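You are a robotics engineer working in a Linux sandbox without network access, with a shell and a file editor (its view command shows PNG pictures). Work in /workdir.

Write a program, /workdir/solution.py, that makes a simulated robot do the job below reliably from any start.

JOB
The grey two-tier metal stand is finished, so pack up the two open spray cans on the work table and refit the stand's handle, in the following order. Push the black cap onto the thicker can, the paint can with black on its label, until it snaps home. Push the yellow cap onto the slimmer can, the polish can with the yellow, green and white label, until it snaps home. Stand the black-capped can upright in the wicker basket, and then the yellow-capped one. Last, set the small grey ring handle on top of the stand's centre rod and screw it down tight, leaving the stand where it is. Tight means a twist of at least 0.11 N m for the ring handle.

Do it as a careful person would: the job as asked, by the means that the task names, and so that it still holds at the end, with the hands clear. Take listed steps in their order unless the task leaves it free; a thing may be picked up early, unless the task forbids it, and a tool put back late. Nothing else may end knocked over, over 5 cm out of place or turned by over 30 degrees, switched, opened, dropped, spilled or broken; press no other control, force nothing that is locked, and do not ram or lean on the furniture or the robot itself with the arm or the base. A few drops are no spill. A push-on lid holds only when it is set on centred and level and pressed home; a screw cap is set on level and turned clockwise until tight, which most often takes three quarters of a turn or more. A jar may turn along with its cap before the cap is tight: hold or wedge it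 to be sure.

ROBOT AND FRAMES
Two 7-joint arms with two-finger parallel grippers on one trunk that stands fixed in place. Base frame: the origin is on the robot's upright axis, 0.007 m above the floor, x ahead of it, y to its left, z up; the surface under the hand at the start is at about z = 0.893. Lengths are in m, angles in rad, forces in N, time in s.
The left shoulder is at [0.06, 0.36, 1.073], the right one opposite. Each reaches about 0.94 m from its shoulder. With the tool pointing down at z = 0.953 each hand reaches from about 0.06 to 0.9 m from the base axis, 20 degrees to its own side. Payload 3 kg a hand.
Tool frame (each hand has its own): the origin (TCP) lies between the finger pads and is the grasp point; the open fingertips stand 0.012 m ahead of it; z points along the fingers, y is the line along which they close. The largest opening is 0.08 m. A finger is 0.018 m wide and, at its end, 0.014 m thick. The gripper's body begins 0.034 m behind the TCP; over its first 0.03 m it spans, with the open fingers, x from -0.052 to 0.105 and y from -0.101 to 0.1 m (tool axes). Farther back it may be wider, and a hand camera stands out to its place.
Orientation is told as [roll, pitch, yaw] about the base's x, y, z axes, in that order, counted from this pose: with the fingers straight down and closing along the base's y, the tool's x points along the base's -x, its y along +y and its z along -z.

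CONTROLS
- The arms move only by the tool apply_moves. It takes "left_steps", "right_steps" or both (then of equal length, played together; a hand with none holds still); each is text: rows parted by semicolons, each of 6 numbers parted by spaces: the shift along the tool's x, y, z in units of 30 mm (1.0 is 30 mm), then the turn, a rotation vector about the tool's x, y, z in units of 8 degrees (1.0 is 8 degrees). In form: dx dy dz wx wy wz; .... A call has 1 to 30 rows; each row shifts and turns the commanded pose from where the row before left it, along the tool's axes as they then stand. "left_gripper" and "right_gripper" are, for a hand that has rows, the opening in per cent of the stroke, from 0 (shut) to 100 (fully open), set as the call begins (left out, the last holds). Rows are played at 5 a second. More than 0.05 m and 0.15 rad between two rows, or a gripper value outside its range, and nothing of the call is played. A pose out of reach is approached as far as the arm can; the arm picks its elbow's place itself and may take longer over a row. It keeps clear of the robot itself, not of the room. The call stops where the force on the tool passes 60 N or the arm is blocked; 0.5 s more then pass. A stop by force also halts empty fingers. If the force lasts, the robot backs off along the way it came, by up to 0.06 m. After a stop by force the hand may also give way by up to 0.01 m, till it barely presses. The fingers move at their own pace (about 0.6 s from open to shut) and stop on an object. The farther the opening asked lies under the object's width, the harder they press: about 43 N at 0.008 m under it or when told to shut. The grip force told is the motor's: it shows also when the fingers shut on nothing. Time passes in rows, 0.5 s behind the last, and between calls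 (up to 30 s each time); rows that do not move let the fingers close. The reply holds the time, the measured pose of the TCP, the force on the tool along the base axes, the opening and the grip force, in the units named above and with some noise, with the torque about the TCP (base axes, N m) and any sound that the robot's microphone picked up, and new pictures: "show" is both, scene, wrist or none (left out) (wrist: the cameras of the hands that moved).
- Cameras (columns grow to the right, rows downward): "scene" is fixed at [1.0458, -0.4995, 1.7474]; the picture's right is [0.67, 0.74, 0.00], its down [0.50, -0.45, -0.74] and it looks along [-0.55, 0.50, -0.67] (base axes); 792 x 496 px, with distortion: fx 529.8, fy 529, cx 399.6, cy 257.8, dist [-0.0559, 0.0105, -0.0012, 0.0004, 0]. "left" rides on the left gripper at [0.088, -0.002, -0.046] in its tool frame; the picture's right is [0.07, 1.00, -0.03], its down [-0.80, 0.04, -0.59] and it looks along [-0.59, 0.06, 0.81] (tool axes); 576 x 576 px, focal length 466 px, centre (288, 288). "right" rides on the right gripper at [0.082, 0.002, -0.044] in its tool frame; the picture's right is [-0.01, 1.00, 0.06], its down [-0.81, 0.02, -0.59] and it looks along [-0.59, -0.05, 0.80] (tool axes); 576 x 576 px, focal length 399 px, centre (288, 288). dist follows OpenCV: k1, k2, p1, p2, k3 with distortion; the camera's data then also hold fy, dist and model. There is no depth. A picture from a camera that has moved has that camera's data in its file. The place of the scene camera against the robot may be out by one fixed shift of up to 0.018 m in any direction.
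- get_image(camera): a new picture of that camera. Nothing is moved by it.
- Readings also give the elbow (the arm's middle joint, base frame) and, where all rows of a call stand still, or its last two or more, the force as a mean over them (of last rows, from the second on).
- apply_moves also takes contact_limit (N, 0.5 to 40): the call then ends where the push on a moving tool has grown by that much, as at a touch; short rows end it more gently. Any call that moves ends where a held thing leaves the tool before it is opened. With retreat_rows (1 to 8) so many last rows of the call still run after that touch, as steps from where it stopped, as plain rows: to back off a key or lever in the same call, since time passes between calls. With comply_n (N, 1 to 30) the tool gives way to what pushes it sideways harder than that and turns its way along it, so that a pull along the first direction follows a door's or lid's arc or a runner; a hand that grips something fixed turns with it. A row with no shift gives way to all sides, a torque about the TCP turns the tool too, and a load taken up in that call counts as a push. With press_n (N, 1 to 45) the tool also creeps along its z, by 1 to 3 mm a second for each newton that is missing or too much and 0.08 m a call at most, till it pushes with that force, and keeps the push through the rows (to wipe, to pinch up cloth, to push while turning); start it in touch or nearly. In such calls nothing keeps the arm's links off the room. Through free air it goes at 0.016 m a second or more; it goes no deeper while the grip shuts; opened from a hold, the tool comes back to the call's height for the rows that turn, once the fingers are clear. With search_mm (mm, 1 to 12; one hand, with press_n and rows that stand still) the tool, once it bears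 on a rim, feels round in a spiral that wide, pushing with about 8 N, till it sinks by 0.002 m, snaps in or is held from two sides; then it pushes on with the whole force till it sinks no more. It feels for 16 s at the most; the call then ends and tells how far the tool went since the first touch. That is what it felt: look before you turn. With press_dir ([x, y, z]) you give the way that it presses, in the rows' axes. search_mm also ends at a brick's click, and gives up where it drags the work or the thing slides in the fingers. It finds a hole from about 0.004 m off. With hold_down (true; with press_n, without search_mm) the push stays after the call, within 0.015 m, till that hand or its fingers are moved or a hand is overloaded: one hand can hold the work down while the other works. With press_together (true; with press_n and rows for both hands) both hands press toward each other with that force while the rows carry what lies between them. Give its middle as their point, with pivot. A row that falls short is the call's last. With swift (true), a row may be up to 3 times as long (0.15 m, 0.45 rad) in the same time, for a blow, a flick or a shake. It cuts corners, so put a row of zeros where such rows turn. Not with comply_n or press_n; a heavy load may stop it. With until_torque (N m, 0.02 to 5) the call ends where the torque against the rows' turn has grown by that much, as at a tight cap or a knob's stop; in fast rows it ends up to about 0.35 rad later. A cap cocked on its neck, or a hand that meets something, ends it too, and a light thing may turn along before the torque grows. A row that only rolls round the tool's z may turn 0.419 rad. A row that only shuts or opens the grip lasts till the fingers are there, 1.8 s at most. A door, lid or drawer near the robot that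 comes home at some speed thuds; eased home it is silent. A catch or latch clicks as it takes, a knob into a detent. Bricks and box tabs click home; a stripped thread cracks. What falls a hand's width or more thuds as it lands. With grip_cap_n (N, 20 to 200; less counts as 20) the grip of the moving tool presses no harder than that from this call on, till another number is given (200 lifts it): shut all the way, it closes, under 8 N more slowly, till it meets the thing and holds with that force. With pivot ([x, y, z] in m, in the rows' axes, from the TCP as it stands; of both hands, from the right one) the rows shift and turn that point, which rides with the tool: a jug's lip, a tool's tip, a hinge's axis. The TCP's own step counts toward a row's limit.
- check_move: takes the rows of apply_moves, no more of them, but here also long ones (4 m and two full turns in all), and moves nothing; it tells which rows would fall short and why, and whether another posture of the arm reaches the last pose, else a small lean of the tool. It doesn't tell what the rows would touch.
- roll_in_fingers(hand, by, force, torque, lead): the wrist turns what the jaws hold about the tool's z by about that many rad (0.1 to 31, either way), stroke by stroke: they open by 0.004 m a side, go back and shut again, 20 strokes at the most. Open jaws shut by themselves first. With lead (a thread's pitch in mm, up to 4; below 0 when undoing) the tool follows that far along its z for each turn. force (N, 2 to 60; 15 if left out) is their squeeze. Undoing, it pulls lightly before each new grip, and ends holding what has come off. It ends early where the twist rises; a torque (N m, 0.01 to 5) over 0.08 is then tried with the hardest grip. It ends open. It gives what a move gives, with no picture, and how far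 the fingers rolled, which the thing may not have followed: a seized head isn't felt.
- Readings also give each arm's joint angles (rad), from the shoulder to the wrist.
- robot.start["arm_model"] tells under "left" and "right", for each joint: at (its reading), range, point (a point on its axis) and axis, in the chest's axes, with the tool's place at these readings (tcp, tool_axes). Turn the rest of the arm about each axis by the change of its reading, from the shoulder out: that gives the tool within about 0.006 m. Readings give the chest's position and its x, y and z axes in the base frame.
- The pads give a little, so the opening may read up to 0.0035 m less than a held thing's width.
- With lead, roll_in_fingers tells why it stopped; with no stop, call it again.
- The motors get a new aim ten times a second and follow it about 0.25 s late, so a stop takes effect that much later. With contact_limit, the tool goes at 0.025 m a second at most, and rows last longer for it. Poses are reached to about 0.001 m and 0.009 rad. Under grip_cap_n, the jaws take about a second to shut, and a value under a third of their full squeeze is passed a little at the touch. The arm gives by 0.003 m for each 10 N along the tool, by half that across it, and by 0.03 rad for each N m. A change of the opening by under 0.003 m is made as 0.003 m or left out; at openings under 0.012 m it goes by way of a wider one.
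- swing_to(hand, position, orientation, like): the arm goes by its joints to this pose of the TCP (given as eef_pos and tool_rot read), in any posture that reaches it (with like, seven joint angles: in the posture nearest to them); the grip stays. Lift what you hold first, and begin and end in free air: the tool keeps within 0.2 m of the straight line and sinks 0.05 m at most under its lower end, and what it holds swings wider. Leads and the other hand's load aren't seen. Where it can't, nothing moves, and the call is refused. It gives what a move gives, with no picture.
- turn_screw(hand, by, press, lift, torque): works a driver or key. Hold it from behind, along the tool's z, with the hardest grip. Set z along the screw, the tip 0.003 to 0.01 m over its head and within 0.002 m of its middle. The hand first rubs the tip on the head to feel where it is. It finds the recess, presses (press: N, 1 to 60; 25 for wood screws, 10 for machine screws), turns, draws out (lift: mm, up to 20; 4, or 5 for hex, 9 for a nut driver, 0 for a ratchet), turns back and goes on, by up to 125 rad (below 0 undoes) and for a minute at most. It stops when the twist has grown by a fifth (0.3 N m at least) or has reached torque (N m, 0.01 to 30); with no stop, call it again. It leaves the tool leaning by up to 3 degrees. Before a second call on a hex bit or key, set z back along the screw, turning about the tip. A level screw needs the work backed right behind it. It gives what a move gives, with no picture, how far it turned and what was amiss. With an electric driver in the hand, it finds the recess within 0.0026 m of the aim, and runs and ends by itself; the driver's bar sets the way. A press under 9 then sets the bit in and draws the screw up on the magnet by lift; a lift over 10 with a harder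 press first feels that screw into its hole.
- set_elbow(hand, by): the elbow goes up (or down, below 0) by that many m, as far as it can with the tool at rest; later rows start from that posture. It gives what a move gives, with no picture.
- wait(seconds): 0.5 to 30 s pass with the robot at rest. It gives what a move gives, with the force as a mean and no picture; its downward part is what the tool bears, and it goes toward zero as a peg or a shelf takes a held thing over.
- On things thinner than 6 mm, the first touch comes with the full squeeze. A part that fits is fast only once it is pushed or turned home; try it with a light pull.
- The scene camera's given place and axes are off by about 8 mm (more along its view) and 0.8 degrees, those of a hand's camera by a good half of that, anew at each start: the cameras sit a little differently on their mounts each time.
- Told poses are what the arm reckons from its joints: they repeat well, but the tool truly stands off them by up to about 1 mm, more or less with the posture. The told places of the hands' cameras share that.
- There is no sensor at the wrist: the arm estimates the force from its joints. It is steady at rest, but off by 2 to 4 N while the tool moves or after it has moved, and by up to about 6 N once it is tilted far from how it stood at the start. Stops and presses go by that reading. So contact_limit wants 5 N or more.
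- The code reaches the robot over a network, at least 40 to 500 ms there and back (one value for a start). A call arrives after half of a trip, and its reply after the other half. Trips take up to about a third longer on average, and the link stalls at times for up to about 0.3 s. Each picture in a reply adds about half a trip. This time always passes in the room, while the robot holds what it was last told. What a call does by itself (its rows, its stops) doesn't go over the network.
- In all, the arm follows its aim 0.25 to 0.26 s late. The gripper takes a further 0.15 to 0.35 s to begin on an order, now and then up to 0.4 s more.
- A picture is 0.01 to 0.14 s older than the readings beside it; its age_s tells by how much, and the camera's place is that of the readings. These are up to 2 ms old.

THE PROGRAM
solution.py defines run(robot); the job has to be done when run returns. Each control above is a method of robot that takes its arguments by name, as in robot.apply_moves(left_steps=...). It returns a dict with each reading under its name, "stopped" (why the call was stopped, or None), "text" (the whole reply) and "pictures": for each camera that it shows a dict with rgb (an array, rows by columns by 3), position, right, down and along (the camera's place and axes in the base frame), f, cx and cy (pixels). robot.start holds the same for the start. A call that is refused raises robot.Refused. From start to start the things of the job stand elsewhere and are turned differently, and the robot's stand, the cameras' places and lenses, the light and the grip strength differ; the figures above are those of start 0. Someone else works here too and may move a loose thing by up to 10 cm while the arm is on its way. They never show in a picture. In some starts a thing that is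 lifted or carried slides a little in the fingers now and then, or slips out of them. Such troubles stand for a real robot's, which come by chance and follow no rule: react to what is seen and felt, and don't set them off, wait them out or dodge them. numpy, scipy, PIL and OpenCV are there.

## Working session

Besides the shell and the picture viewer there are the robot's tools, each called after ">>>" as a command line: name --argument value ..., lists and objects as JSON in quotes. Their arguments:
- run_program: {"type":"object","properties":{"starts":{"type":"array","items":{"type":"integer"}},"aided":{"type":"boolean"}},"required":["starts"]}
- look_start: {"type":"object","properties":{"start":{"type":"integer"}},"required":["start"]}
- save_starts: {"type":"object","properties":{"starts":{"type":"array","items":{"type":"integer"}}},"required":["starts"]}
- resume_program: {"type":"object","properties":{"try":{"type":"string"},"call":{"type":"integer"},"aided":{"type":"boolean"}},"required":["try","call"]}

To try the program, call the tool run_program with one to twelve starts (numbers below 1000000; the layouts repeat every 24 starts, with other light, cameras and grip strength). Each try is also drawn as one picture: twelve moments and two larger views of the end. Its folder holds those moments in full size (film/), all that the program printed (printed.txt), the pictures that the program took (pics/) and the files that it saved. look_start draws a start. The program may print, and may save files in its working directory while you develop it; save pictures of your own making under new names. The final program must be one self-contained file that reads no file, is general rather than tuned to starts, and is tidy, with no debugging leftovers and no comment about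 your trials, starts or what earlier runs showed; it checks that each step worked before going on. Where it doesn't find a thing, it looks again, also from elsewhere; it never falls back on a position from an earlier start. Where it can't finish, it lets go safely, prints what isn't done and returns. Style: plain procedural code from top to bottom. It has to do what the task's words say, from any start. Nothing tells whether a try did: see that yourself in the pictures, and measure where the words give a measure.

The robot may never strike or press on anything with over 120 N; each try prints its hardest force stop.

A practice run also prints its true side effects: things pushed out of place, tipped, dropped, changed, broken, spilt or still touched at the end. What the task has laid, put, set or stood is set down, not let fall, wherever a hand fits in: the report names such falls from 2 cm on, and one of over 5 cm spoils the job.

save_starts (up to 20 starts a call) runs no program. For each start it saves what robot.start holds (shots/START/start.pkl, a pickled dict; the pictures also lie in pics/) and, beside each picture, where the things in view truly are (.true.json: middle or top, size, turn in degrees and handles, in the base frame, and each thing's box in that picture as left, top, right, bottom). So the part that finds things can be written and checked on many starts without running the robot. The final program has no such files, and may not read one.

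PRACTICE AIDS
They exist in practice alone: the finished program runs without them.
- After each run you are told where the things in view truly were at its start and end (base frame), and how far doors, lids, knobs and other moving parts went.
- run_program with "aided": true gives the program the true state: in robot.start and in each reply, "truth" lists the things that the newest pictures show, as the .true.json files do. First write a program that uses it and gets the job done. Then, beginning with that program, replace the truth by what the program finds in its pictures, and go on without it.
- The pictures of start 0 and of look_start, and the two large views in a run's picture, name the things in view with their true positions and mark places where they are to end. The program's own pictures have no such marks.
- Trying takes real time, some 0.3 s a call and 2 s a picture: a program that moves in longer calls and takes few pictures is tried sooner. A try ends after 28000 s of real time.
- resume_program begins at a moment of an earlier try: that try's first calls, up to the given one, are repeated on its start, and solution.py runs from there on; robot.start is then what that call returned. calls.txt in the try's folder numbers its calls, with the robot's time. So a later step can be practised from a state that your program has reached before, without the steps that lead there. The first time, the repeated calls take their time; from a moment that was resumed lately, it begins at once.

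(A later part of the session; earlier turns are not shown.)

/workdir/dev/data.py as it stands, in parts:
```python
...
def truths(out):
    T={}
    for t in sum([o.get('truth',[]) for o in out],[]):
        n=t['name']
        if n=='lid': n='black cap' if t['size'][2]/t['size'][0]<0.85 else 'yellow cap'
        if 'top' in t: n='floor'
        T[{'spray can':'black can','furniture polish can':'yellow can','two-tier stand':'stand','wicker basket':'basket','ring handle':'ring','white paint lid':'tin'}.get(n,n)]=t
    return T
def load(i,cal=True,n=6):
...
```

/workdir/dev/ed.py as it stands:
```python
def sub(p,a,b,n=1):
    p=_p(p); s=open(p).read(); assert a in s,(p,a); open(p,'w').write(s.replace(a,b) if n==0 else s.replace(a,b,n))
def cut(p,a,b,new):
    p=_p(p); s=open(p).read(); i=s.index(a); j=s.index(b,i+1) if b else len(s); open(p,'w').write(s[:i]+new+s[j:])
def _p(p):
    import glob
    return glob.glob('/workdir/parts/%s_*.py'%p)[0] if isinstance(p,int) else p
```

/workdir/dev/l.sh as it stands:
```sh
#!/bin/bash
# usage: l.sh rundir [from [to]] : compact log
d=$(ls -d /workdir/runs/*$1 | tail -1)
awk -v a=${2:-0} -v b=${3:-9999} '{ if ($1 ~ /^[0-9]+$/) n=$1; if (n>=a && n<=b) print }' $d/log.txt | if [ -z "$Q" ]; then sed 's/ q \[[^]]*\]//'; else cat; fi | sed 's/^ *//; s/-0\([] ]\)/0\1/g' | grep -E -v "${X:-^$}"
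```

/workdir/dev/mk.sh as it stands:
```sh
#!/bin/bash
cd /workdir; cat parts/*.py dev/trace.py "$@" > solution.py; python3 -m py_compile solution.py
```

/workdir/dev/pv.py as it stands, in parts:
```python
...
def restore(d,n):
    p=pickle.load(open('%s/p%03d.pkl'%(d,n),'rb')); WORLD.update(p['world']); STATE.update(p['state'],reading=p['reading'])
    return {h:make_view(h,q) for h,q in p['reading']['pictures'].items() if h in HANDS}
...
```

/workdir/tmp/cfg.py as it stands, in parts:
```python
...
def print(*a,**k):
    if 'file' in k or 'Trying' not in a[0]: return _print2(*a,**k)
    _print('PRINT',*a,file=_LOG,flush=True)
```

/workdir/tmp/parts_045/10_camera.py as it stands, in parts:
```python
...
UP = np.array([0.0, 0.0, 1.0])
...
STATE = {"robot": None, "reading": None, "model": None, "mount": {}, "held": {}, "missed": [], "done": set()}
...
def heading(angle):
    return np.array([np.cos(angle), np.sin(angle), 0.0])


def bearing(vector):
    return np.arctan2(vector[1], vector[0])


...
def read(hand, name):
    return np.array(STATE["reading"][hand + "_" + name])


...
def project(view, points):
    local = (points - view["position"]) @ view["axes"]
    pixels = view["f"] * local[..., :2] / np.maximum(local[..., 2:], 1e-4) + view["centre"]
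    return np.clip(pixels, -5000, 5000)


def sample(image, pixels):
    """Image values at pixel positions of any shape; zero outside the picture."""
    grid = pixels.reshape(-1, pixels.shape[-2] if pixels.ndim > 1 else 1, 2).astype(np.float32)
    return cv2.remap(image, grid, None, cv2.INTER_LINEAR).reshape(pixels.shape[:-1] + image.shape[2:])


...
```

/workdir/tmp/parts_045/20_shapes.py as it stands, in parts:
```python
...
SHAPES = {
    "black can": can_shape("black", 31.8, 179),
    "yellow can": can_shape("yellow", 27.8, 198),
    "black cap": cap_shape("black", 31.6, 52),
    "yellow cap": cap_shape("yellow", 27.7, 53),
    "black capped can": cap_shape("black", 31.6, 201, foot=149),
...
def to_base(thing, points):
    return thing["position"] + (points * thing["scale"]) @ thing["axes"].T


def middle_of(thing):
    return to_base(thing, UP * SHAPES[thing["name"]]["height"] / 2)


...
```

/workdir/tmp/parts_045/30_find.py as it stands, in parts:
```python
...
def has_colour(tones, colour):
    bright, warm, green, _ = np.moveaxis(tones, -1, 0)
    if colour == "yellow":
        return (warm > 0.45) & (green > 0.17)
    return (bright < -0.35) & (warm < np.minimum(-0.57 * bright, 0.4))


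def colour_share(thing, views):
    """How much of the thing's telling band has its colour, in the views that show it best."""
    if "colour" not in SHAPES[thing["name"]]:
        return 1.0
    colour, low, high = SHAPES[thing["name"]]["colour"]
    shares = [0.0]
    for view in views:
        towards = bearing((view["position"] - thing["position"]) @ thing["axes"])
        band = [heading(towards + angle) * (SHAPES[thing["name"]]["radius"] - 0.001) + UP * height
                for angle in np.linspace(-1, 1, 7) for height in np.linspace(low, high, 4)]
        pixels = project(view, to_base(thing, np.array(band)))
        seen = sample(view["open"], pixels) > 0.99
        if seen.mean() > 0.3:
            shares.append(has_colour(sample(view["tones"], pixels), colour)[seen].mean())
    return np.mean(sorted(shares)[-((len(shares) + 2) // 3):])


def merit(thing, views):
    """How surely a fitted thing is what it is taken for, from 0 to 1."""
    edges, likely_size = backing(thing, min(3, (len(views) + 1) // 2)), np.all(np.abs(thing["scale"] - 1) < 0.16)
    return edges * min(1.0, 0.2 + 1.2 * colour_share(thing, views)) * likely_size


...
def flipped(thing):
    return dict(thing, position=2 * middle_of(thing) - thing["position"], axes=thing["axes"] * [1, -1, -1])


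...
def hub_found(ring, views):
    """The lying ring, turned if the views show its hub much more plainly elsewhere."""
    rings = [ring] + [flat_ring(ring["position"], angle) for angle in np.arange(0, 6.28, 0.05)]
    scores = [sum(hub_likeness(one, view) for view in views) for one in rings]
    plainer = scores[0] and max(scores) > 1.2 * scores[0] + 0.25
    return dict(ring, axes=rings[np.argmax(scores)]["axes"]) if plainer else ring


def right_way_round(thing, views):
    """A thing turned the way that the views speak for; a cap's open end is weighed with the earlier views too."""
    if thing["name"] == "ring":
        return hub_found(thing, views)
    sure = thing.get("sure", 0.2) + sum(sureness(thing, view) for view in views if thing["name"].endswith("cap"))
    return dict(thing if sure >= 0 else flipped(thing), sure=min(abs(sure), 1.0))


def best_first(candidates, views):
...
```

```bash
cd /workdir && sed -n 1,75p parts/20_shapes.py; cat dev/t_band.py dev/t_seek.py; cat dev/t_fall.py
```

```text
# ---------------------------------------------------------------- shapes and their outlines

def lathe(profile, axes=None, core=(0, 0)):
    """A turned part, or with core one that runs round a rectangle of these half sides (mm).

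    Profile rows run upward on the outside: radius and height in mm, then 1 for a visible crease.
    """
    profile = np.array(profile, float)
    radius, height = profile[:, 0] / 1000, profile[:, 1] / 1000
    return {"radius": radius, "height": height, "crease": profile[:, 2] > 0, "core": np.array(core) / 1000,
            "normal": unit(np.column_stack([np.diff(height), -np.diff(radius)])),
            "axes": np.eye(3) if axes is None else axes}


def arc(radius, height, bend, first, last):
    """Profile rows along a bend round the given middle; angles in degrees, with 0 pointing outward."""
    angles = np.radians(np.arange(first, last + 1, 22.5))
    return [(radius + bend * np.cos(angle), height + bend * np.sin(angle), 0) for angle in angles]


def can_shape(colour, radius, top):
    body = [(0, 0, 0), (radius - 1, 0, 0), (radius, 3, 0), (radius, top - 34.6, 1)]
    dome = [(radius - 1.5, top - 32, 0), (0.77 * radius, top - 21, 0), (16.5, top - 15, 0)]
    valve = [(16, top - 12, 1), (7.8, top - 12, 0), (7.8, top - 2, 0), (7, top - 1, 0), (0, top - 1, 0)]
    return {"parts": [lathe(body + dome + valve)], "radius": radius / 1000 + 0.001, "height": top / 1000,
            "solid": [(radius + 1, 0, top - 32), (0.8 * radius, 0, top - 21), (17, 0, top - 12), (8, 0, top)],
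            "colour": (colour, 0.008, 0.014), "grip": (top - 38) / 1000}


def cap_shape(colour, radius, top, foot=0):
    profile = [(0, 0, 0), (radius + 0.7, 0, 0)] + [(radius + 0.7, foot, 1)] * (foot > 0)
    return {"parts": [lathe(profile + arc(radius - 6, top - 6, 6, 0, 90) + [(0, top, 0)])],
            "radius": radius / 1000 + 0.001, "height": top / 1000, "solid": [(radius + 1, 0, top)],
            "colour": (colour, top / 1000 - 0.04, top / 1000), "grip": ((foot or top) - 12) / 1000}


def drum(radius, bottom, top):
    return lathe([(0, bottom, 0), (radius, bottom, 0), (radius, top, 1), (0, top, 0)])


RING_RADIUS, WIRE_RADIUS, HUB_END = 0.0245, 0.003, 0.0415
HUB = lathe([(0, 29, 0), (7.2, 29, 0), (8.2, 32, 0), (7.2, 41.3, 0), (0, 41.3, 0)], frame([1, 0, 0], UP))
BASKET_CORE = np.array([0.14, 0.0825])

# Each thing at scale 1: the parts that give its outline, its radius and height, the cylinders that it fills
# (radius, bottom and top in mm), a band of its telling colour, the height up to which it is best held, and the weights
# of the tones that its edges show in. A thing's position is the middle of its foot and its z runs along its
# axis; the ring's position is the middle of its loop and its x points to its hub.
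SHAPES = {
    "black can": can_shape("black", 31.8, 179),
    "yellow can": can_shape("yellow", 27.8, 198),
    "black cap": cap_shape("black", 31.6, 52),
    "yellow cap": cap_shape("yellow", 27.7, 53),
    "black capped can": cap_shape("black", 31.6, 201, foot=149),
    "yellow capped can": cap_shape("yellow", 27.7, 220, foot=167),
    "tin": {"parts": [drum(43, 0, 95)], "radius": 0.0435, "height": 0.098, "solid": [(44, 0, 98)]},
    "stand": {"parts": [drum(94.8, 203, 240), drum(4.5, 208, 300)], "radius": 0.121, "height": 0.3,
              "solid": [(76, 0, 62), (121, 58, 105), (96, 200, 243), (6, 0, 300)]},
    "hub": {"parts": [HUB]},
    "ring": {"parts": [lathe(arc(24.5, 0, 2.9, -90, 292.5)), HUB],
             "radius": HUB_END, "height": 0.012, "solid": [(40, -4, 7)], "tones": (0.5, 4, 2, 0)},
    "basket": {"parts": [lathe([(42, 0, 0)] + arc(33, 123, 7, 0, 90) + [(0, 130, 0)],
                               core=1000 * BASKET_CORE)], "radius": 0.2, "height": 0.13, "tones": (0, 0, 0, 1)},
}


def make_thing(name, position, axes=None, scale=1.0):
    return {"name": name, "position": np.array(position, float), "scale": scale * np.ones(3),
            "axes": np.eye(3) if axes is None else axes}


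def size_of(thing, measure):
    return SHAPES[thing["name"]][measure] * thing["scale"][2]


from pv import *
P={'black':[],'yellow':[]}
for d in sorted(glob.glob('/workdir/runs/04[127]*')):
    for f in sorted(glob.glob(d+'/p*.pkl'))[1:6]:
        p=pickle.load(open(sorted(glob.glob(d+'/p*.pkl'))[6],'rb')); r=pickle.load(open(f,'rb'))['reading']
        WORLD.update(p['world']); STATE.update(p['state'],reading=r)
        for h in HANDS:
            v=make_view(h,r['pictures'][h])
            for c in P:
                th=WORLD['things'].get(c+' can')
                if not th or outline(th,v)[3]<0.99: continue
                tw=bearing((v['position']-th['position'])@th['axes'])
                pts=np.array([[heading(tw+a)*(SHAPES[c+' can']['radius']-0.001)+UP*z for a in np.linspace(-1,1,7)] for z in np.arange(0.004,0.17,0.008)])
                t=sample(v['tones'],project(v,to_base(th,pts))); P[c].append([has_colour(t,k).mean(1) for k in('yellow','black')])
print('z     ',*['%3d'%z for z in range(4,170,8)])
for c in P:
    a=np.array(P[c]); print(c,len(a))
    for k,n in enumerate(('yel','blk')):
        for q in (5,50,95): print(n,'%2d'%q,*['%3d'%(100*x) for x in np.percentile(a[:,k],q,axis=0)])
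# usage: t_seek.py run name call... : offline search for a lost thing in the pictures of these calls
from pv import *
d=rundir(sys.argv[1]); name=sys.argv[2]; V=[]; outs=[]
for n in sys.argv[3:]: V+=list(restore(d,int(n)).values()); outs.append(STATE['reading'])
if 'B' in os.environ: remember(find_basket(V))
STATE.setdefault('done',{'black cap','yellow cap'}); T=truths(outs)
if name in WORLD['things']: lose(name)
last=WORLD['lost'].get(name) or make_thing(name,T[name.replace('capped ','')]['centre'])
t=time.process_time(); C=candidates(name,V,around(last['position'],float(os.environ.get('R',0.28)))); print('%.1fs'%(time.process_time()-t))
tt=T.get(name.replace('capped ','')); print('true',tt and (tt['centre'],tt['yaw'],tt['tilt']))
C.sort(key=lambda c:-c['merit'])
for c in C[:4]: print('%.2f'%c['merit'],np.round(to_base(c,UP*SHAPES[name.replace('capped ','')]['height']/2),4),np.round(c['axes'][:,2],2),np.round(c['support'],2))
mont([over(v,C[:1]) for v in V],'/workdir/tmp/a.png',len(V),0.7)
from t_pack import *
import t_pack
def scene(i,rng,kind):
    T=world(i); STATE['done']=set(); STATE['held']={}; TH=WORLD['things']; c=rng.choice(['black','yellow'])
    order=['black','yellow'] if kind!='cap' else ['black'] if c=='yellow' else []
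    for k in order:
        if kind=='can' and k==c: continue
        TH.pop(k+' cap'); remember(dict(TH.pop(k+' can'),name=k+' capped can'))
    if kind!='cap' and c=='yellow': TH['black capped can']['position']=to_base(TH['basket'],np.array([0.08,0,0.008]))
    name=c+' '+kind; th=TH.pop(name); goal=TH[c+' can' if kind=='cap' else 'basket']['position']
    while True:
        p=th['position']+rng.uniform(0,0.8)*(goal-th['position'])+rng.normal(size=3)*0.08
        f=toppled(th,p,np.pi if kind=='cap' and rng.uniform()<0.25 else np.pi/2,rng.uniform(0,6.28)); B=thing_balls(f)[:,:3]
        if B[:,0].min()>near_edge()-0.04 and not floor_rise(B).any() and all(distance_to(o,B).min()>0 for o in all_but()): break
    remember(f); return name,c,f
if __name__=='__main__':
  kind=sys.argv[1]; res=[]
  for seed in eval(sys.argv[2]):
    i=STARTS[seed%24]; name,c,f=scene(i,np.random.default_rng(seed),kind); S.clear(); t=time.time()
    gap=min((distance_to(o,thing_balls(f)[:,:3]).min(),o['name']) for o in all_but(name))
    try: fetch_cap(c) if kind=='cap' else turn_up(name); ok=True
    except RuntimeError: ok=False
    cs=[float(x) for x in re.findall(r' c([0-9.]+)',' '.join(S))]; res.append((ok,len(cs),max(cs+[0]),time.time()-t))
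    if not ok or 'V' in os.environ: print(seed,name,np.round(middle_of(f)[:2],2),np.round(f['axes'][:,2],1),'%.3f %s'%gap,*S,flush=True)
  res=np.array(res); print(kind,'ok %d/%d'%(res[:,0].sum(),len(res)),'steps',np.bincount(res[res[:,0]>0,1].astype(int)),'maxcost',np.percentile(res[res[:,0]>0,2],[50,75,90]),'time',np.percentile(res[:,3],[50,90]))
```

```bash
cd /workdir && Q=1 dev/l.sh 047_start134 88 125 | cut -c1-230
```

```text
89 t207 go<go_by_stages<travel r [633 -685 1299] [-10 11 61] F [-1 -2 1] Tz0.21 w80.0 q [-7 3 3 12 -3 15 -15]
90 t210 go<go_by_stages<travel r [635 -697 1297] [-1 21 98] F [-2 -1 0] Tz0.12 w80.0 q [-7 3 3 12 -4 15 -21]
91 t210 look<measure_basket<set_in_basket r [635 -697 1297] [-1 21 98] F [-3 -1 0] Tz0.13 w80.0 q [-7 3 3 12 -4 15 -21]
93 t214 go<go_by_stages<travel r [554 -731 1292] [-6 7 35] F [-2 -1 0] Tz0.24 w80.0 q [-8 2 2 13 -2 16 -12]
94 t215 look<measure_basket<set_in_basket r [554 -732 1292] [-6 7 36] F [-2 -1 0] Tz0.27 w80.0 q [-8 2 2 12 -2 16 -12]
remember: basket [622 -652 915] m1.00 s1.021 err[2.1 -0.7 -0.7] tilt 6.1/6 
take black capped can r c3.7 t-78 r c3.8 t-78
96 t228 go<go_by_stages<travel r [510 -173 1133] [-12 75 96] F [0 0 2] Tz-0.09 w80.0 q [-10 -8 15 21 -5 13 -12]
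97 t231 go<go_by_stages<travel r [749 -216 1038] [0 78 108] F [-1 2 1] Tz0.06 w80.0 q [-19 -11 20 15 -4 11 -13]
98 t232 look<take<take r [750 -216 1038] [-1 78 108] F [0 2 1] Tz-0.14 w80.0 q [-19 -11 20 15 -4 11 -13]
remember: black capped can [777 -299 896] m0.80 s0.992 err[-0.6 1.3 -0.7] tilt 0.0/0 
99 t233 go<take<take r [750 -230 1035] [-1 78 111] F [0 2 1] Tz-0.05 w80.0 q [-19 -11 20 16 -5 10 -13]
100 t236 take<take<make_room r [776 -294 1020] [1 79 112] F [0 0 1] Tz0.18 w80.0 q [-20 -11 19 16 -5 9 -13]
101 t238 set_fingers<take<take r [776 -294 1020] [1 78 112] F [0 1 1] Tz0.05 w65.1 q [-20 -11 19 16 -5 9 -13]
102 t239 go<take<take r [771 -293 1034] [1 78 112] F [0 2 -5] Tz-0.17 w65.1 q [-19 -11 19 16 -5 9 -13]
103 t241 raise_elbow<travel<hover r [771 -294 1034] [1 78 112] F [0 1 -5] Tz-0.13 w65.1 q [-24 -7 26 16 -12 13 -10] right hand out of reach, approached as far as the arm can: row 1
105 t243 go<go_by_stages<travel r [717 -252 1054] [-2 78 98] F [4 5 31] Tz-0.14 w65.4 q [-21 -8 24 15 -9 14 -11]
PRINT Trying again, since the right hand did not reach its place.
106 t244 raise_elbow<travel<hover r [718 -252 1054] [-2 78 98] F [4 4 28] Tz-0.18 w65.4 q [-24 -7 28 15 -11 16 -10] right hand out of reach, approached as far as the arm can: row 1
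108 t246 go<go_by_stages<travel r [714 -252 1051] [-3 79 124] F [-1 3 4] Tz-0.16 w64.8 q [-21 -5 24 19 -14 10 -9] stops so far: 1, the hardest at 66 N STOP 7 (right hand): the force on the tool passed its limit at 66 N (the readin
109 t248 check_load<go<go_by_stages r [714 -252 1051] [-3 80 125] F [0 2 5] Tz-0.08 w64.8 q [-21 -5 24 19 -14 10 -9] stops so far: 1, the hardest at 66 N
PRINT Trying again, since the right hand did not reach its place.
110 t249 raise_elbow<travel<hover r [714 -252 1051] [-3 80 125] F [0 2 4] Tz-0.10 w64.8 q [-22 -4 26 19 -14 11 -9] right hand out of reach, approached as far as the arm can: row 1 stops so far: 1, the hardest at 66 N
112 t251 go<go_by_stages<travel r [712 -260 1051] [0 79 159] F [-6 0 33] Tz-0.21 w64.8 q [-21 -3 23 21 -22 7 -5] stops so far: 1, the hardest at 66 N
PRINT Trying again, since the right hand did not reach its place.
114 t254 go<go_by_stages<travel r [718 -253 1048] [2 78 103] F [0 1 51] Tz0.67 w65.1 q [-21 -8 24 16 -9 14 -11] stops so far: 1, the hardest at 66 N
115 t255 touch_down<set_down<put_aside r [719 -254 1048] [2 78 103] F [-3 2 2] Tz0.17 w65.1 q [-21 -8 24 16 -8 14 -11] stops so far: 2, the hardest at 66 N STOP 1 (right hand): the force on the tool passed its limit at 63 N (the r
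116 t256 check_load<touch_down<set_down r [719 -254 1048] [2 78 103] F [-3 1 0] Tz0.13 w65.1 q [-21 -8 24 16 -8 14 -11] stops so far: 2, the hardest at 66 N
117 t257 touch_down<set_down<put_aside r [719 -254 1048] [2 78 103] F [-1 2 -3] Tz0.15 w65.1 q [-21 -8 24 16 -8 14 -11] stops so far: 2, the hardest at 66 N STOP 1 (right hand): touch
118 t258 check_load<touch_down<set_down r [720 -254 1048] [2 78 103] F [-2 1 -4] Tz0.13 w65.1 q [-21 -8 24 16 -8 14 -11] stops so far: 2, the hardest at 66 N
119 t259 touch_down<set_down<put_aside r [720 -254 1048] [2 78 103] F [-1 2 -3] Tz0.10 w65.1 q [-21 -8 24 16 -8 14 -11] stops so far: 2, the hardest at 66 N STOP 1 (right hand): touch
120 t260 check_load<touch_down<set_down r [720 -254 1048] [1 78 103] F [-2 2 -4] Tz0.10 w65.1 q [-21 -8 24 16 -8 14 -11] stops so far: 2, the hardest at 66 N
remember: black capped can [720 -259 925] m-1.00 s0.992 err[-57.4 40.5 27.6] tilt 0.3/0 
121 t261 set_fingers<let_go<set_down r [720 -254 1048] [1 78 103] F [-2 2 1] Tz0.08 w80.0 q [-21 -8 24 16 -8 14 -11] stops so far: 2, the hardest at 66 N
122 t262 let_go<set_down<put_aside r [716 -235 1052] [2 78 103] F [0 2 1] Tz-0.15 w80.0 q [-21 -8 24 15 -8 14 -11] stops so far: 2, the hardest at 66 N
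123 t264 let_go<set_down<put_aside r [704 -178 1064] [2 78 103] F [0 1 2] Tz-0.07 w80.0 q [-20 -8 24 14 -8 15 -11] stops so far: 2, the hardest at 66 N
remember: black capped can [718 -260 896] m-1.00 s0.992 err[-60.5 40.0 -0.7] tilt 0.0/0 
124 t265 look<set_down<put_aside r [704 -178 1064] [2 78 103] F [0 1 2] Tz-0.07 w80.0 q [-20 -8 24 14 -8 15 -11] stops so far: 2, the hardest at 66 N
remember: black capped can [720 -255 896] m0.90 s0.992 err[0.5 1.2 -0.7] tilt 0.0/0 
125 t266 raise_elbow<travel<point_camera r [704 -177 1065] [1 78 103] F [0 2 2] Tz0.02 w80.0 q [-23 -7 28 14 -10 17 -11] right hand out of reach, approached as far as the arm can: row 1 stops so far: 2, the hardest at 66 N
```

```bash
cd /workdir && ls runs/047_start134 | grep -v pkl; ls runs/047_start134/film; sed -n '103,122p' runs/047_start134/calls.txt | cut -c1-900
```

```text
calls.txt
film
film.png
log.txt
pics
printed.txt
solution.py
00_0s.png
01_58s.png
02_80s.png
03_109s.png
04_136s.png
05_169s.png
06_222s.png
07_280s.png
08_350s.png
09_461s.png
10_574s.png
11_678s.png
103 240.6 s set_elbow
104 240.7 s check_move
105 243.0 s apply_moves
106 244.4 s set_elbow
107 244.5 s check_move
108 246.4 s apply_moves
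109 247.5 s wait
110 248.6 s set_elbow
111 248.8 s check_move
112 250.9 s apply_moves
113 251.1 s check_move
114 253.9 s apply_moves
115 254.9 s apply_moves
116 255.9 s wait
117 256.9 s apply_moves
118 257.9 s wait
119 258.9 s apply_moves
120 260.0 s wait
121 261.1 s apply_moves
122 262.5 s apply_moves
```

```bash
cd /workdir && cat > solution.py <<'E'
import numpy as np
def run(robot):
    r=robot.apply_moves(right_steps="0 0 0 0 0 0", left_steps="0 0 0 0 0 0", show="both")
    print(r['right_eef_pos'], r['right_contact_force'], r['right_elbow'])
    for t in r['truth']:
        if 'can' in t['name'] or 'lid' in t['name']: print(t['name'], t.get('centre'), t.get('tilt'), t.get('size'))
E
```

```text
(no output)
```

>>> resume_program --try "047_start134" --call 120 --aided true

```text
start 134: the program ran to its end; ended at 261 s after 1 calls; force stops 2, the hardest at 66 N; side effects: spray paint is still touched; spray paint/cap is still touched; picture: runs/048_start134/film.png
truly, at the start (base frame, m): spray can middle [0.972, -0.248, 0.986], turned -48.0 degrees; furniture polish can middle [0.809, 0.014, 0.997], turned 105.0 degrees; wicker basket top [0.62, -0.65, 0.924], turned 86.0 degrees; two-tier stand middle [0.643, 0.297, 1.047], turned -5.0 degrees
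truly, at the end (base frame, m): furniture polish can middle [0.81, 0.014, 0.997], turned 105.0 degrees; wicker basket top [0.62, -0.65, 0.924], turned 86.0 degrees; two-tier stand middle [0.643, 0.297, 1.047], turned -5.0 degrees; lid middle [0.72, -0.256, 1.069], turned 38.0 degrees; lid middle [0.81, 0.014, 1.092], turned 23.0 degrees; white paint lid middle [0.938, 0.016, 0.993], turned 80.0 degrees; white paint tin middle [0.938, 0.016, 0.944], turned 80.0 degrees; wooden plaque middle [1.09, -0.299, 0.906], turned 60.0 degrees; wicker basket middle [0.624, -0.645, 0.981], turned 86.0 degrees; ring handle middle [0.512, 0.097, 0.903], turned 97.0 degrees
[0.7194, -0.2537, 1.0478] [-1.8, 1.6, -4.2] [0.2441, -0.1639, 1.259]
furniture polish can [0.81, 0.014, 0.997] 0 [0.059, 0.059, 0.2]
lid [0.72, -0.256, 1.069] 0 [0.066, 0.066, 0.051]
lid [0.81, 0.014, 1.092] 0 [0.059, 0.059, 0.053]
white paint lid [0.938, 0.016, 0.993] 0 [0.083, 0.083, 0.004]
```

```bash
cd /workdir && dev/mk.sh && cat parts/80_ring.py
```

```text
# ---------------------------------------------------------------- the ring handle

HUB_OPENING, WIRE_OPENING, PINCH_OPENING = 0.036, 0.024, 0.04
SCREW_PUSH, TIGHT = 42, 0.25
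# How the ring lies in the hand that pinches the top of its loop, with the hub pointing along the fingers.
PINCHED = {"position": UP * (RING_RADIUS - 0.004), "axes": frame([0, 1, 0], UP), "opening": PINCH_OPENING}


def flat_grip(spot, direction, opening, width, tilt=0.0):
    """How the ring lies in a hand that took it from above at this spot, with the fingertips just off the table."""
    ring = flat_ring((0, 0), 0.0)
    height = WORLD["table"] + 0.0015 + 0.012 * np.cos(tilt) + 0.008 * abs(np.sin(tilt))
    axes = frame(-UP, heading(direction)) @ turn([0, tilt, 0])
    position = np.append(to_base(ring, spot)[:2] - 0.009 * axes[:2, 2], height)
    return dict(in_frame(ring, (position, axes)), opening=opening, width=width)


def hub_grip():
    return flat_grip(np.array([0.038, 0, 0]), 0.0, HUB_OPENING, 0.016)


def hub_plans(ring):
    return grip_plans([hub_grip()], [ring], [ring], ("right",))


def lay_ring_ready():
    """Take the ring by its wire and lay it where the right hand has room to take its hub."""
    ring = known("ring")
    places = [flat_ring(spot, angle) for spot in free_spots(ring, 0.68, 2) for angle in np.arange(0, 6.2, np.pi / 8)]
    places = [dict(place, cost=plan["cost"]) for place in places for plan in hub_plans(place)]
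    for tilts in ((0.0,), (-0.2, 0.2), (-0.45, 0.45)):
        grips = [flat_grip(RING_RADIUS * heading(angle), angle + side * np.pi / 2, WIRE_OPENING, 0.007, tilt)
                 for angle in np.radians(np.arange(60, 301, 15)) for side in (-1, 1) for tilt in tilts]
        plans = grip_plans(grips, [ring], places)
        if plans:
            break
    set_down(take("ring", plans), places)


def measure_ring(hand, views):
    """See how the ring lies between the pads."""
    ring, _ = fit_load(hand, views, (0.004, 0.003, 0.003, 0.002, 0.002), 0.6)
    if backing(ring, 1) > 0.4 and abs(ring["position"][1]) < 0.006:
        STATE["held"][hand] = dict(ring, position=ring["position"] * [1, 0, 1])
    return held_thing(hand)


def pinch_approach(at):
    """Where the left hand looks at the ring from aside, waits, and pinches it, with the right hand at this pose."""
    pinch = tool_for(PINCHED, from_frame(STATE["held"]["right"], at))
    return [shifted(backed(pinch, 0.09), 0.06 * at[1][:, 2]), backed(pinch, 0.09), pinch]


def meeting_places():
    """Poses of the right hand, low and well over the table first, at which both hands have room for the ring."""
    spots = sorted(itertools.product((0.6, 0.55, 0.5, 0.45), (0.0, -0.05, -0.1, -0.15), (0.2, 0.24, 0.28, 0.34)),
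                   key=lambda spot: abs(spot[0] - 0.57) + 0.2 * abs(spot[1] + 0.05) + spot[2])
    places = [(spot + UP * WORLD["table"], frame([0, 1, -1], [0, -1, -1])) for spot in spots]
    rooms = [np.hstack([margins(hand, poses, hand_balls(PINCH_OPENING), all_but(), False) for hand, poses in
                        (("right", [at, backed(at, 0.1)]), ("left", pinch_approach(at)))]) for at in places]
    return [at for at, (gaps, spares) in zip(places, rooms) if gaps.min() > 0.03 and spares.min() > 0]


def hand_over():
    """The right hand shows the ring by its hub, and the left pinches the top of its loop."""
    travel("right", [[at] for at in meeting_places()])
    set_fingers("left", PINCH_OPENING)
    aside, ready, _ = pinch_approach(pose("right"))
    travel("left", [[aside, ready]])
    views = look("left")
    go("left", ready)
    at = tool_for(PINCHED, measure_ring("right", views + look("left")))
    go("left", backed(at, 0.04), step=0.015)
    go("left", at, step=0.01, contact_limit=10)
    width = set_fingers("left", 0.0)
    if not 0.003 < width < 0.01:
        let_go("left", PINCH_OPENING)
        raise RuntimeError("the left hand missed the ring")
    STATE["held"]["left"] = dict(STATE["held"].pop("right"), width=width, **PINCHED)
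    let_go("right", HUB_OPENING, 0.1)
    measure_ring("left", look(*HANDS))


def rod_top():
    return to_base(known("stand"), UP * SHAPES["stand"]["height"])


def seated_ring(facing):
    """The ring with its hub on the stand's rod and its loop facing this way."""
    return make_thing("ring", rod_top() + UP * HUB_END, frame(heading(facing), -UP))


def look_at_rod():
    """Both hands' views, from just over the stand's rod and from beside it; the stand is measured in them."""
    top = rod_top()
    towards, above = bearing(shoulder("right") - top), top + UP * (HUB_END + RING_RADIUS + 0.025)
    travel("left", [[(above, oriented([0, 0, 0], towards + np.pi / 2 + spin))] for spin in (0.0, 0.3, -0.3)])
    point_camera("right", top + UP * 0.03, [top + heading(towards + angle) * away + UP * height
                                            for angle in (-0.2, 0, 0.2) for away in (0.24, 0.3, 0.38)
                                            for height in (0.08, 0.14)])
    views = look(*HANDS)
    confirm("stand", views)
    return views


def turning_rows(stand, angle, sweep):
    """Rows that turn the tool clockwise about the rod of the stand, which is given in the tool's frame."""
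    count = int(angle / sweep) + 1
    step = -stand["axes"][:, 2] * angle / count
    return [row_between((np.zeros(3), np.eye(3)), (stand["position"] - turn(step) @ stand["position"], turn(step)))] * count


def thread_holds():
    """Pull lightly on the ring, and see whether the stand follows."""
    start, heights = pose("left"), []
    for lift in (0.0, 0.006, 0.012):
        move("left", shifted(start, UP * lift), step=0.002)
        guesses = [changed(known("stand"), np.eye(9)[2] * up) for up in np.arange(0, lift + 0.001, 0.002)]
        heights.append(fit_best(guesses, look("right"), RISE, (0.003, 0.002, 0.002))["position"][2])
        if lift and heights[-1] - heights[0] > 0.4 * lift:
            move("left", start, step=0.002)
            return True
    return False


def start_thread():
    """Lower the ring onto the rod and give it its first part of a turn; let go of it once it holds."""
    ring = measure_ring("left", look_at_rod())
    at = tool_for(STATE["held"]["left"], seated_ring(bearing(ring["axes"][:, 2])))
    go("left", shifted(at, UP * 0.012), step=0.005, sweep=0.05)
    if not touch_down("left", at, 0.006):
        rise("left", 0.04)
        raise RuntimeError("the ring missed the rod")
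    rows = turning_rows(in_frame(known("stand"), pose("left")), 1.3, 0.1)
    press("left", 12, still(4))
    press("left", 12, rows)
    press("left", 1, still(6))
    if not thread_holds():
        rise("left", 0.03)
        raise RuntimeError("the ring's thread did not take")
    remember(held_thing("left"))
    del STATE["held"]["left"]
    set_fingers("left", WIDE_OPEN)


def set_ring_on():
    if not holder("ring"):
        if not any(plan["cost"] < 2.0 for plan in hub_plans(known("ring"))):
            lay_ring_ready()
        take("ring", hub_plans(known("ring")))
    if holder("ring") == "right":
        hand_over()
    start_thread()
    STATE["done"].add("ring")


def find_ring_on_rod():
    views = [unhidden(view, seated_ring(0.0)) for view in look_at_rod()]
    ring = fit_best([seated_ring(facing) for facing in np.arange(0, np.pi, 0.1)], views, RISE + SLIDE, (0.002, 0.0015))
    if backing(ring, 1) < 0.3:
        STATE["done"].discard("ring")
        raise RuntimeError("the ring is not on the rod")
    return ring


def screw_by(angle, sweep):
    """Turn the ring on by this angle; tells whether it came tight before that.

    The push keeps the light stand from turning along. One rise of the twist may be noise; five in a row are not.
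    """
    stand, rises = in_frame(known("stand"), pose("left")), 0
    end = lean_and_spin("left", *pose("left"))[1] - angle
    for _ in range(20):
        remaining = lean_and_spin("left", *pose("left"))[1] - end
        if rises == 5 or (remaining < 0.05 and not rises):
            break
        press("left", SCREW_PUSH, still(5))
        rows = turning_rows(stand, 0.14, 0.02) if rises else turning_rows(stand, remaining, sweep)[:30]
        stopped = press("left", SCREW_PUSH, rows, until_torque=TIGHT if rises else 0.8 * TIGHT)["stopped"]
        rises = rises + 1 if "torque" in (stopped or "") else 0
        if not rises:
            press("left", 1, still(8))
    return rises == 5


def screw_ring():
    """Screw the ring down in half turns, with the fingers across its loop and the palm on top of it.

    The last ones are slow, since the stand turns along for as long as the hand takes to stop.
    """
    ring = WORLD["things"].pop("ring", None) or find_ring_on_rod()
    middle = rod_top() + UP * (HUB_END + RING_RADIUS + WIRE_RADIUS + PALM[0, 2])
    end = bearing(shoulder("right") - middle) + 0.27
    for stroke, angle in enumerate([(bearing(ring["axes"][:, 2]) - end) % np.pi] + [np.pi] * 8):
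        at = (middle, oriented([0, 0, 0], end + angle))
        move("left", shifted(pose("left"), UP * 0.004), shifted(at, UP * 0.008), sweep=0.14)
        touched = touch_down("left", at, 0.012)
        if not touched or abs(set_fingers("left", 0.0) - 2 * (RING_RADIUS + WIRE_RADIUS)) > 0.008:
            let_go("left", distance=0.06)
            raise RuntimeError("the fingers did not close across the ring's loop")
        middle = np.append(middle[:2], pose("left")[0][2])
        if screw_by(angle, 0.112 if stroke < 4 else 0.03):
            STATE["done"].add("tight")
            break
        set_fingers("left", WIDE_OPEN)
    let_go("left", distance=0.09)
    if "tight" not in STATE["done"]:
        raise LookupError("the ring did not come tight")
```

```bash
cd /workdir/dev && cat pv.py | head -50; python3 t_band.py
```

```text
# usage: pv.py rundir cols scale call[:hand] ...   draws the pictures of those calls with the outlines of the known things
from data import *
def restore(d,n):
    p=pickle.load(open('%s/p%03d.pkl'%(d,n),'rb')); WORLD.update(p['world']); STATE.update(p['state'],reading=p['reading'])
    return {h:make_view(h,q) for h,q in p['reading']['pictures'].items() if h in HANDS}
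def rundir(s): return sorted(glob.glob('/workdir/runs/*%s'%s))[-1]
def over(v,things,tag=''):
    im=np.ascontiguousarray(v['rgb'][...,::-1]); im=np.clip(im*min(2.5,110/im.mean()),0,255).astype(np.uint8)
    cv2.drawContours(im,cv2.findContours((v['open']<0.5).astype(np.uint8),cv2.RETR_LIST,cv2.CHAIN_APPROX_NONE)[0],-1,(0,255,0),1)
    for th in things:
        for q in outline(th,v)[1]: cv2.circle(im,tuple(q.round().astype(int).tolist()),2,(0,0,255),-1)
    im=np.ascontiguousarray(im[::-1,::-1]); cv2.putText(im,tag,(5,565),0,0.9,(0,255,0),2); return im
if __name__=='__main__':
    ims=[]; d=rundir(sys.argv[1])
    for a in sys.argv[4:]:
        if 'start' in a: d=rundir(a); continue
        n,_,hh=a.partition(':')
        for h,v in restore(d,int(n)).items():
            if h.startswith(hh): ims.append(over(v,list(WORLD['things'].values())+[held_thing(k) for k in STATE['held']],a+h[0]))
    mont(ims,'/workdir/tmp/a.png',int(sys.argv[2]),float(sys.argv[3]))
z        4  12  20  28  36  44  52  60  68  76  84  92 100 108 116 124 132 140 148 156 164
black 153
yel  5   0   0   0   0   0   0   0   0   0   0   0   0   0   0   0  14  42  85   0   0   0
yel 50   0   0   0   0   0   0   0   0   0   0   0   0   0   0  28  28  85 100   0   0   0
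yel 95   0   0   0   0   0   0   0   0   0   0   0   0   0  14  85  85 100 100   0   0   0
blk  5  22  71   0  14  14  14  14  14  14  14  14  14  14   0   0   0   0   0   0   0   0
blk 50 100 100  28  28  28  28  28  28  28  28  28  28  28  14   0   0   0   0   0   0   0
blk 95 100 100  85  85  85  85  85  85  85  85  42  71  42  85   0   0   0   0  14  28  14
yellow 163
yel  5   0   0   0   0   0   0   0   0   0   0   0   0   0   0   0   0   0   0   0  29   0
yel 50   0  71  28  28  28  28  28  28  28  28   0   0   0   0   0  28  28  28  28 100   0
yel 95  42 100  85  85  85  85  85  85  85  85   0   0   0   0   0  85  85  85  85 100  14
blk  5   0   0   0   0   0   0   0   0   0   0   0   0   0   0   0   0   0   0   0   0   0
blk 50   0   0   0   0   0   0   0   0   0   0  28  28  14  14  28   0   0   0   0   0   0
blk 95  55  14  14  14  14   0   0   0   0   0  55  85  28  28  71   0   0   0   0   0  14
```

```bash
cd /workdir/dev && cat > e_.py <<'E'
from ed import *
cut(30,'def colour_share','def merit','''def colour_share(thing, views, colour, low, high):
    """How much of a band round the thing has this colour, in the views that show it best."""
    shares = [0.0]
    for view in views:
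        towards = bearing((view["position"] - thing["position"]) @ thing["axes"])
        band = [heading(towards + angle) * (SHAPES[thing["name"]]["radius"] - 0.001) + UP * height
                for angle in np.linspace(-1, 1, 7) for height in np.linspace(low, high, 4)]
        pixels = project(view, to_base(thing, np.array(band)))
        seen = sample(view["open"], pixels) > 0.99
        if seen.mean() > 0.3:
            shares.append(has_colour(sample(view["tones"], pixels), colour)[seen].mean())
    return np.mean(sorted(shares)[-((len(shares) + 2) // 3):])


''')
sub(30,'''    return edges * min(1.0, 0.2 + 1.2 * colour_share(thing, views)) * likely_size''','''    band = SHAPES[thing["name"]].get("colour")
    return edges * likely_size * (min(1.0, 0.2 + 1.2 * colour_share(thing, views, *band)) if band else 1.0)''')
sub(30,'''        return hub_found(thing, views)
    sure =''','''        return hub_found(thing, views)
    if thing["name"] in HEAD_BANDS and abs(thing["axes"][2, 2]) < 0.3:
        this, other = (colour_share(way, views, *HEAD_BANDS[thing["name"]]) for way in (thing, flipped(thing)))
        return flipped(thing) if this > 0 and other > this + 0.15 or other > this + 0.4 else thing
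    sure =''')
sub(20,'''

def make_thing''','''# Bands of colour that tell a capped can's head from its foot.
HEAD_BANDS = {"black capped can": ("yellow", 0.131, 0.142), "yellow capped can": ("yellow", 0.175, 0.218)}


def make_thing''')
E
python3 e_.py; grep -n "colour_share" *.py ../parts/*.py | cut -c1-120; cat > t_head.py <<'E'
from pv import *
import re
for d in sorted(glob.glob('/workdir/runs/0[34]*')):
    try: L=open(d+'/log.txt').read().split('\n')
    except OSError: continue
    calls=[]
    for i,l in enumerate(L):
        m=re.match(r'\s*(\d+) t\d+ look',l)
        if m: calls.append((int(m.group(1)),l))
    for k,(n,l) in enumerate(calls[:-1]):
        if 'look_round' not in l and 'take' not in l: continue
        if 'look_round' in l and 'look_round' in calls[k+1][1]: continue
        try: p=pickle.load(open('%s/p%03d.pkl'%(d,calls[k+1][0] if 'look_round' in l else n),'rb'))
        except OSError: continue
        for name in HEAD_BANDS:
            th=p['world']['things'].get(name)
            if th and abs(th['axes'][2,2])<0.3:
                V=[]; R=[]
                for c,_ in (calls[k-2:k+1] if 'look_round' in l else [calls[k]]): V+=list(restore(d,c).values()); R.append(STATE['reading'])
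                T=truths(R) if R[0].get('truth') else {}; cap=T.get(name.split()[0]+' cap')
                sg=np.sign((np.array(cap['centre'])-middle_of(th))@th['axes'][:,2]) if cap else 0
                print(d[-12:],n,name[:6],len(V),'truth %d'%sg,*['%.2f'%colour_share(w,V,*HEAD_BANDS[name]) for w in (th,flipped(th))],flush=True)
E
timeout 500 python3 t_head.py
```

```text
e_.py:2:cut(30,'def colour_share','def merit','''def colour_share(thing, views, colour, low, high):
e_.py:17:sub(30,'''    return edges * min(1.0, 0.2 + 1.2 * colour_share(thing, views)) * likely_size''','''    band = SH
e_.py:18:    return edges * likely_size * (min(1.0, 0.2 + 1.2 * colour_share(thing, views, *band)) if band else 1.0)''')
e_.py:22:        this, other = (colour_share(way, views, *HEAD_BANDS[thing["name"]]) for way in (thing, flipped(thing)))
../parts/30_find.py:82:def colour_share(thing, views, colour, low, high):
../parts/30_find.py:100:    return edges * likely_size * (min(1.0, 0.2 + 1.2 * colour_share(thing, views, *band)) if ban
../parts/30_find.py:166:        this, other = (colour_share(way, views, *HEAD_BANDS[thing["name"]]) for way in (thing, f
/033_start58 177 yellow 3 truth 1 1.00 0.71
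/033_start58 182 yellow 1 truth 1 0.00 0.75
/033_start66 131 black  3 truth 1 0.86 0.00
/033_start66 135 black  1 truth 1 0.89 0.04
/034_start67 160 black  3 truth 0 0.91 0.00
/034_start67 165 black  1 truth 1 0.89 0.04
/034_start67 182 black  3 truth 1 0.91 0.02
/034_start67 187 black  1 truth 1 0.93 0.04
/034_start67 206 black  3 truth 1 0.91 0.00
/034_start67 212 black  1 truth 1 0.89 0.04
/034_start67 229 black  3 truth 1 0.91 0.02
/034_start67 236 black  1 truth 1 0.89 0.04
/034_start67 253 black  3 truth 1 0.91 0.00
/034_start67 258 black  1 truth 1 0.89 0.04
/034_start67 277 black  3 truth 1 0.91 0.00
/034_start67 284 black  1 truth 1 0.89 0.04
/034_start67 301 black  3 truth 1 0.91 0.00
/034_start67 308 black  1 truth 1 0.89 0.04
/034_start67 325 black  3 truth 1 0.91 0.00
/034_start67 331 black  1 truth 1 0.89 0.04
/034_start67 350 black  3 truth 1 0.91 0.00
/034_start67 357 black  1 truth 1 0.93 0.04
/034_start67 374 black  3 truth 1 0.91 0.00
/034_start67 381 black  1 truth 1 0.89 0.04
/034_start67 398 black  3 truth 1 0.91 0.00
/034_start71 188 black  3 truth 0 0.79 0.00
/034_start71 191 black  1 truth 1 0.86 0.00
/034_start72 275 black  3 truth 0 0.62 0.00
/034_start72 279 black  1 truth 1 0.71 0.00
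/035_start70 247 black  3 truth 1 0.62 0.00
/035_start70 250 black  1 truth 1 0.75 0.00
/035_start70 337 yellow 3 truth 1 0.96 0.55
/035_start70 343 yellow 1 truth 1 1.00 0.52
/035_start70 365 yellow 3 truth 0 0.77 0.36
/035_start70 369 yellow 1 truth 1 0.00 0.43
/035_start75 173 black  3 truth 0 0.54 0.46
/035_start75 177 black  1 truth 1 0.86 0.04
/035_start75 264 yellow 3 truth 1 0.98 0.36
/035_start75 273 yellow 1 truth 1 0.96 0.00
/037_start88 122 black  3 truth 0 0.82 0.00
/037_start88 129 black  1 truth 1 0.82 0.00
/037_start90 106 black  3 truth 0 0.66 0.00
/037_start90 111 black  1 truth 1 0.93 0.00
/037_start97 146 black  3 truth 1 0.86 0.02
/037_start97 152 black  1 truth 1 0.93 0.07
/037_start97 174 black  3 truth 0 1.00 0.02
/037_start97 181 black  1 truth 1 0.82 0.00
045_start112 161 yellow 3 truth 0 0.75 0.32
045_start112 164 yellow 1 truth 0 0.57 0.32
045_start112 181 yellow 1 truth 0 0.93 0.11
045_start112 201 yellow 3 truth 0 0.75 0.32
045_start112 204 yellow 1 truth 0 1.00 0.25
045_start116 108 black  3 truth 0 0.96 0.25
045_start116 113 black  1 truth 0 0.89 0.00
047_start167 105 black  3 truth -1 0.04 0.77
047_start167 109 black  1 truth -1 0.00 0.54
047_start191 142 yellow 3 truth 0 0.88 0.43
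047_start191 145 yellow 1 truth 1 1.00 0.29
```

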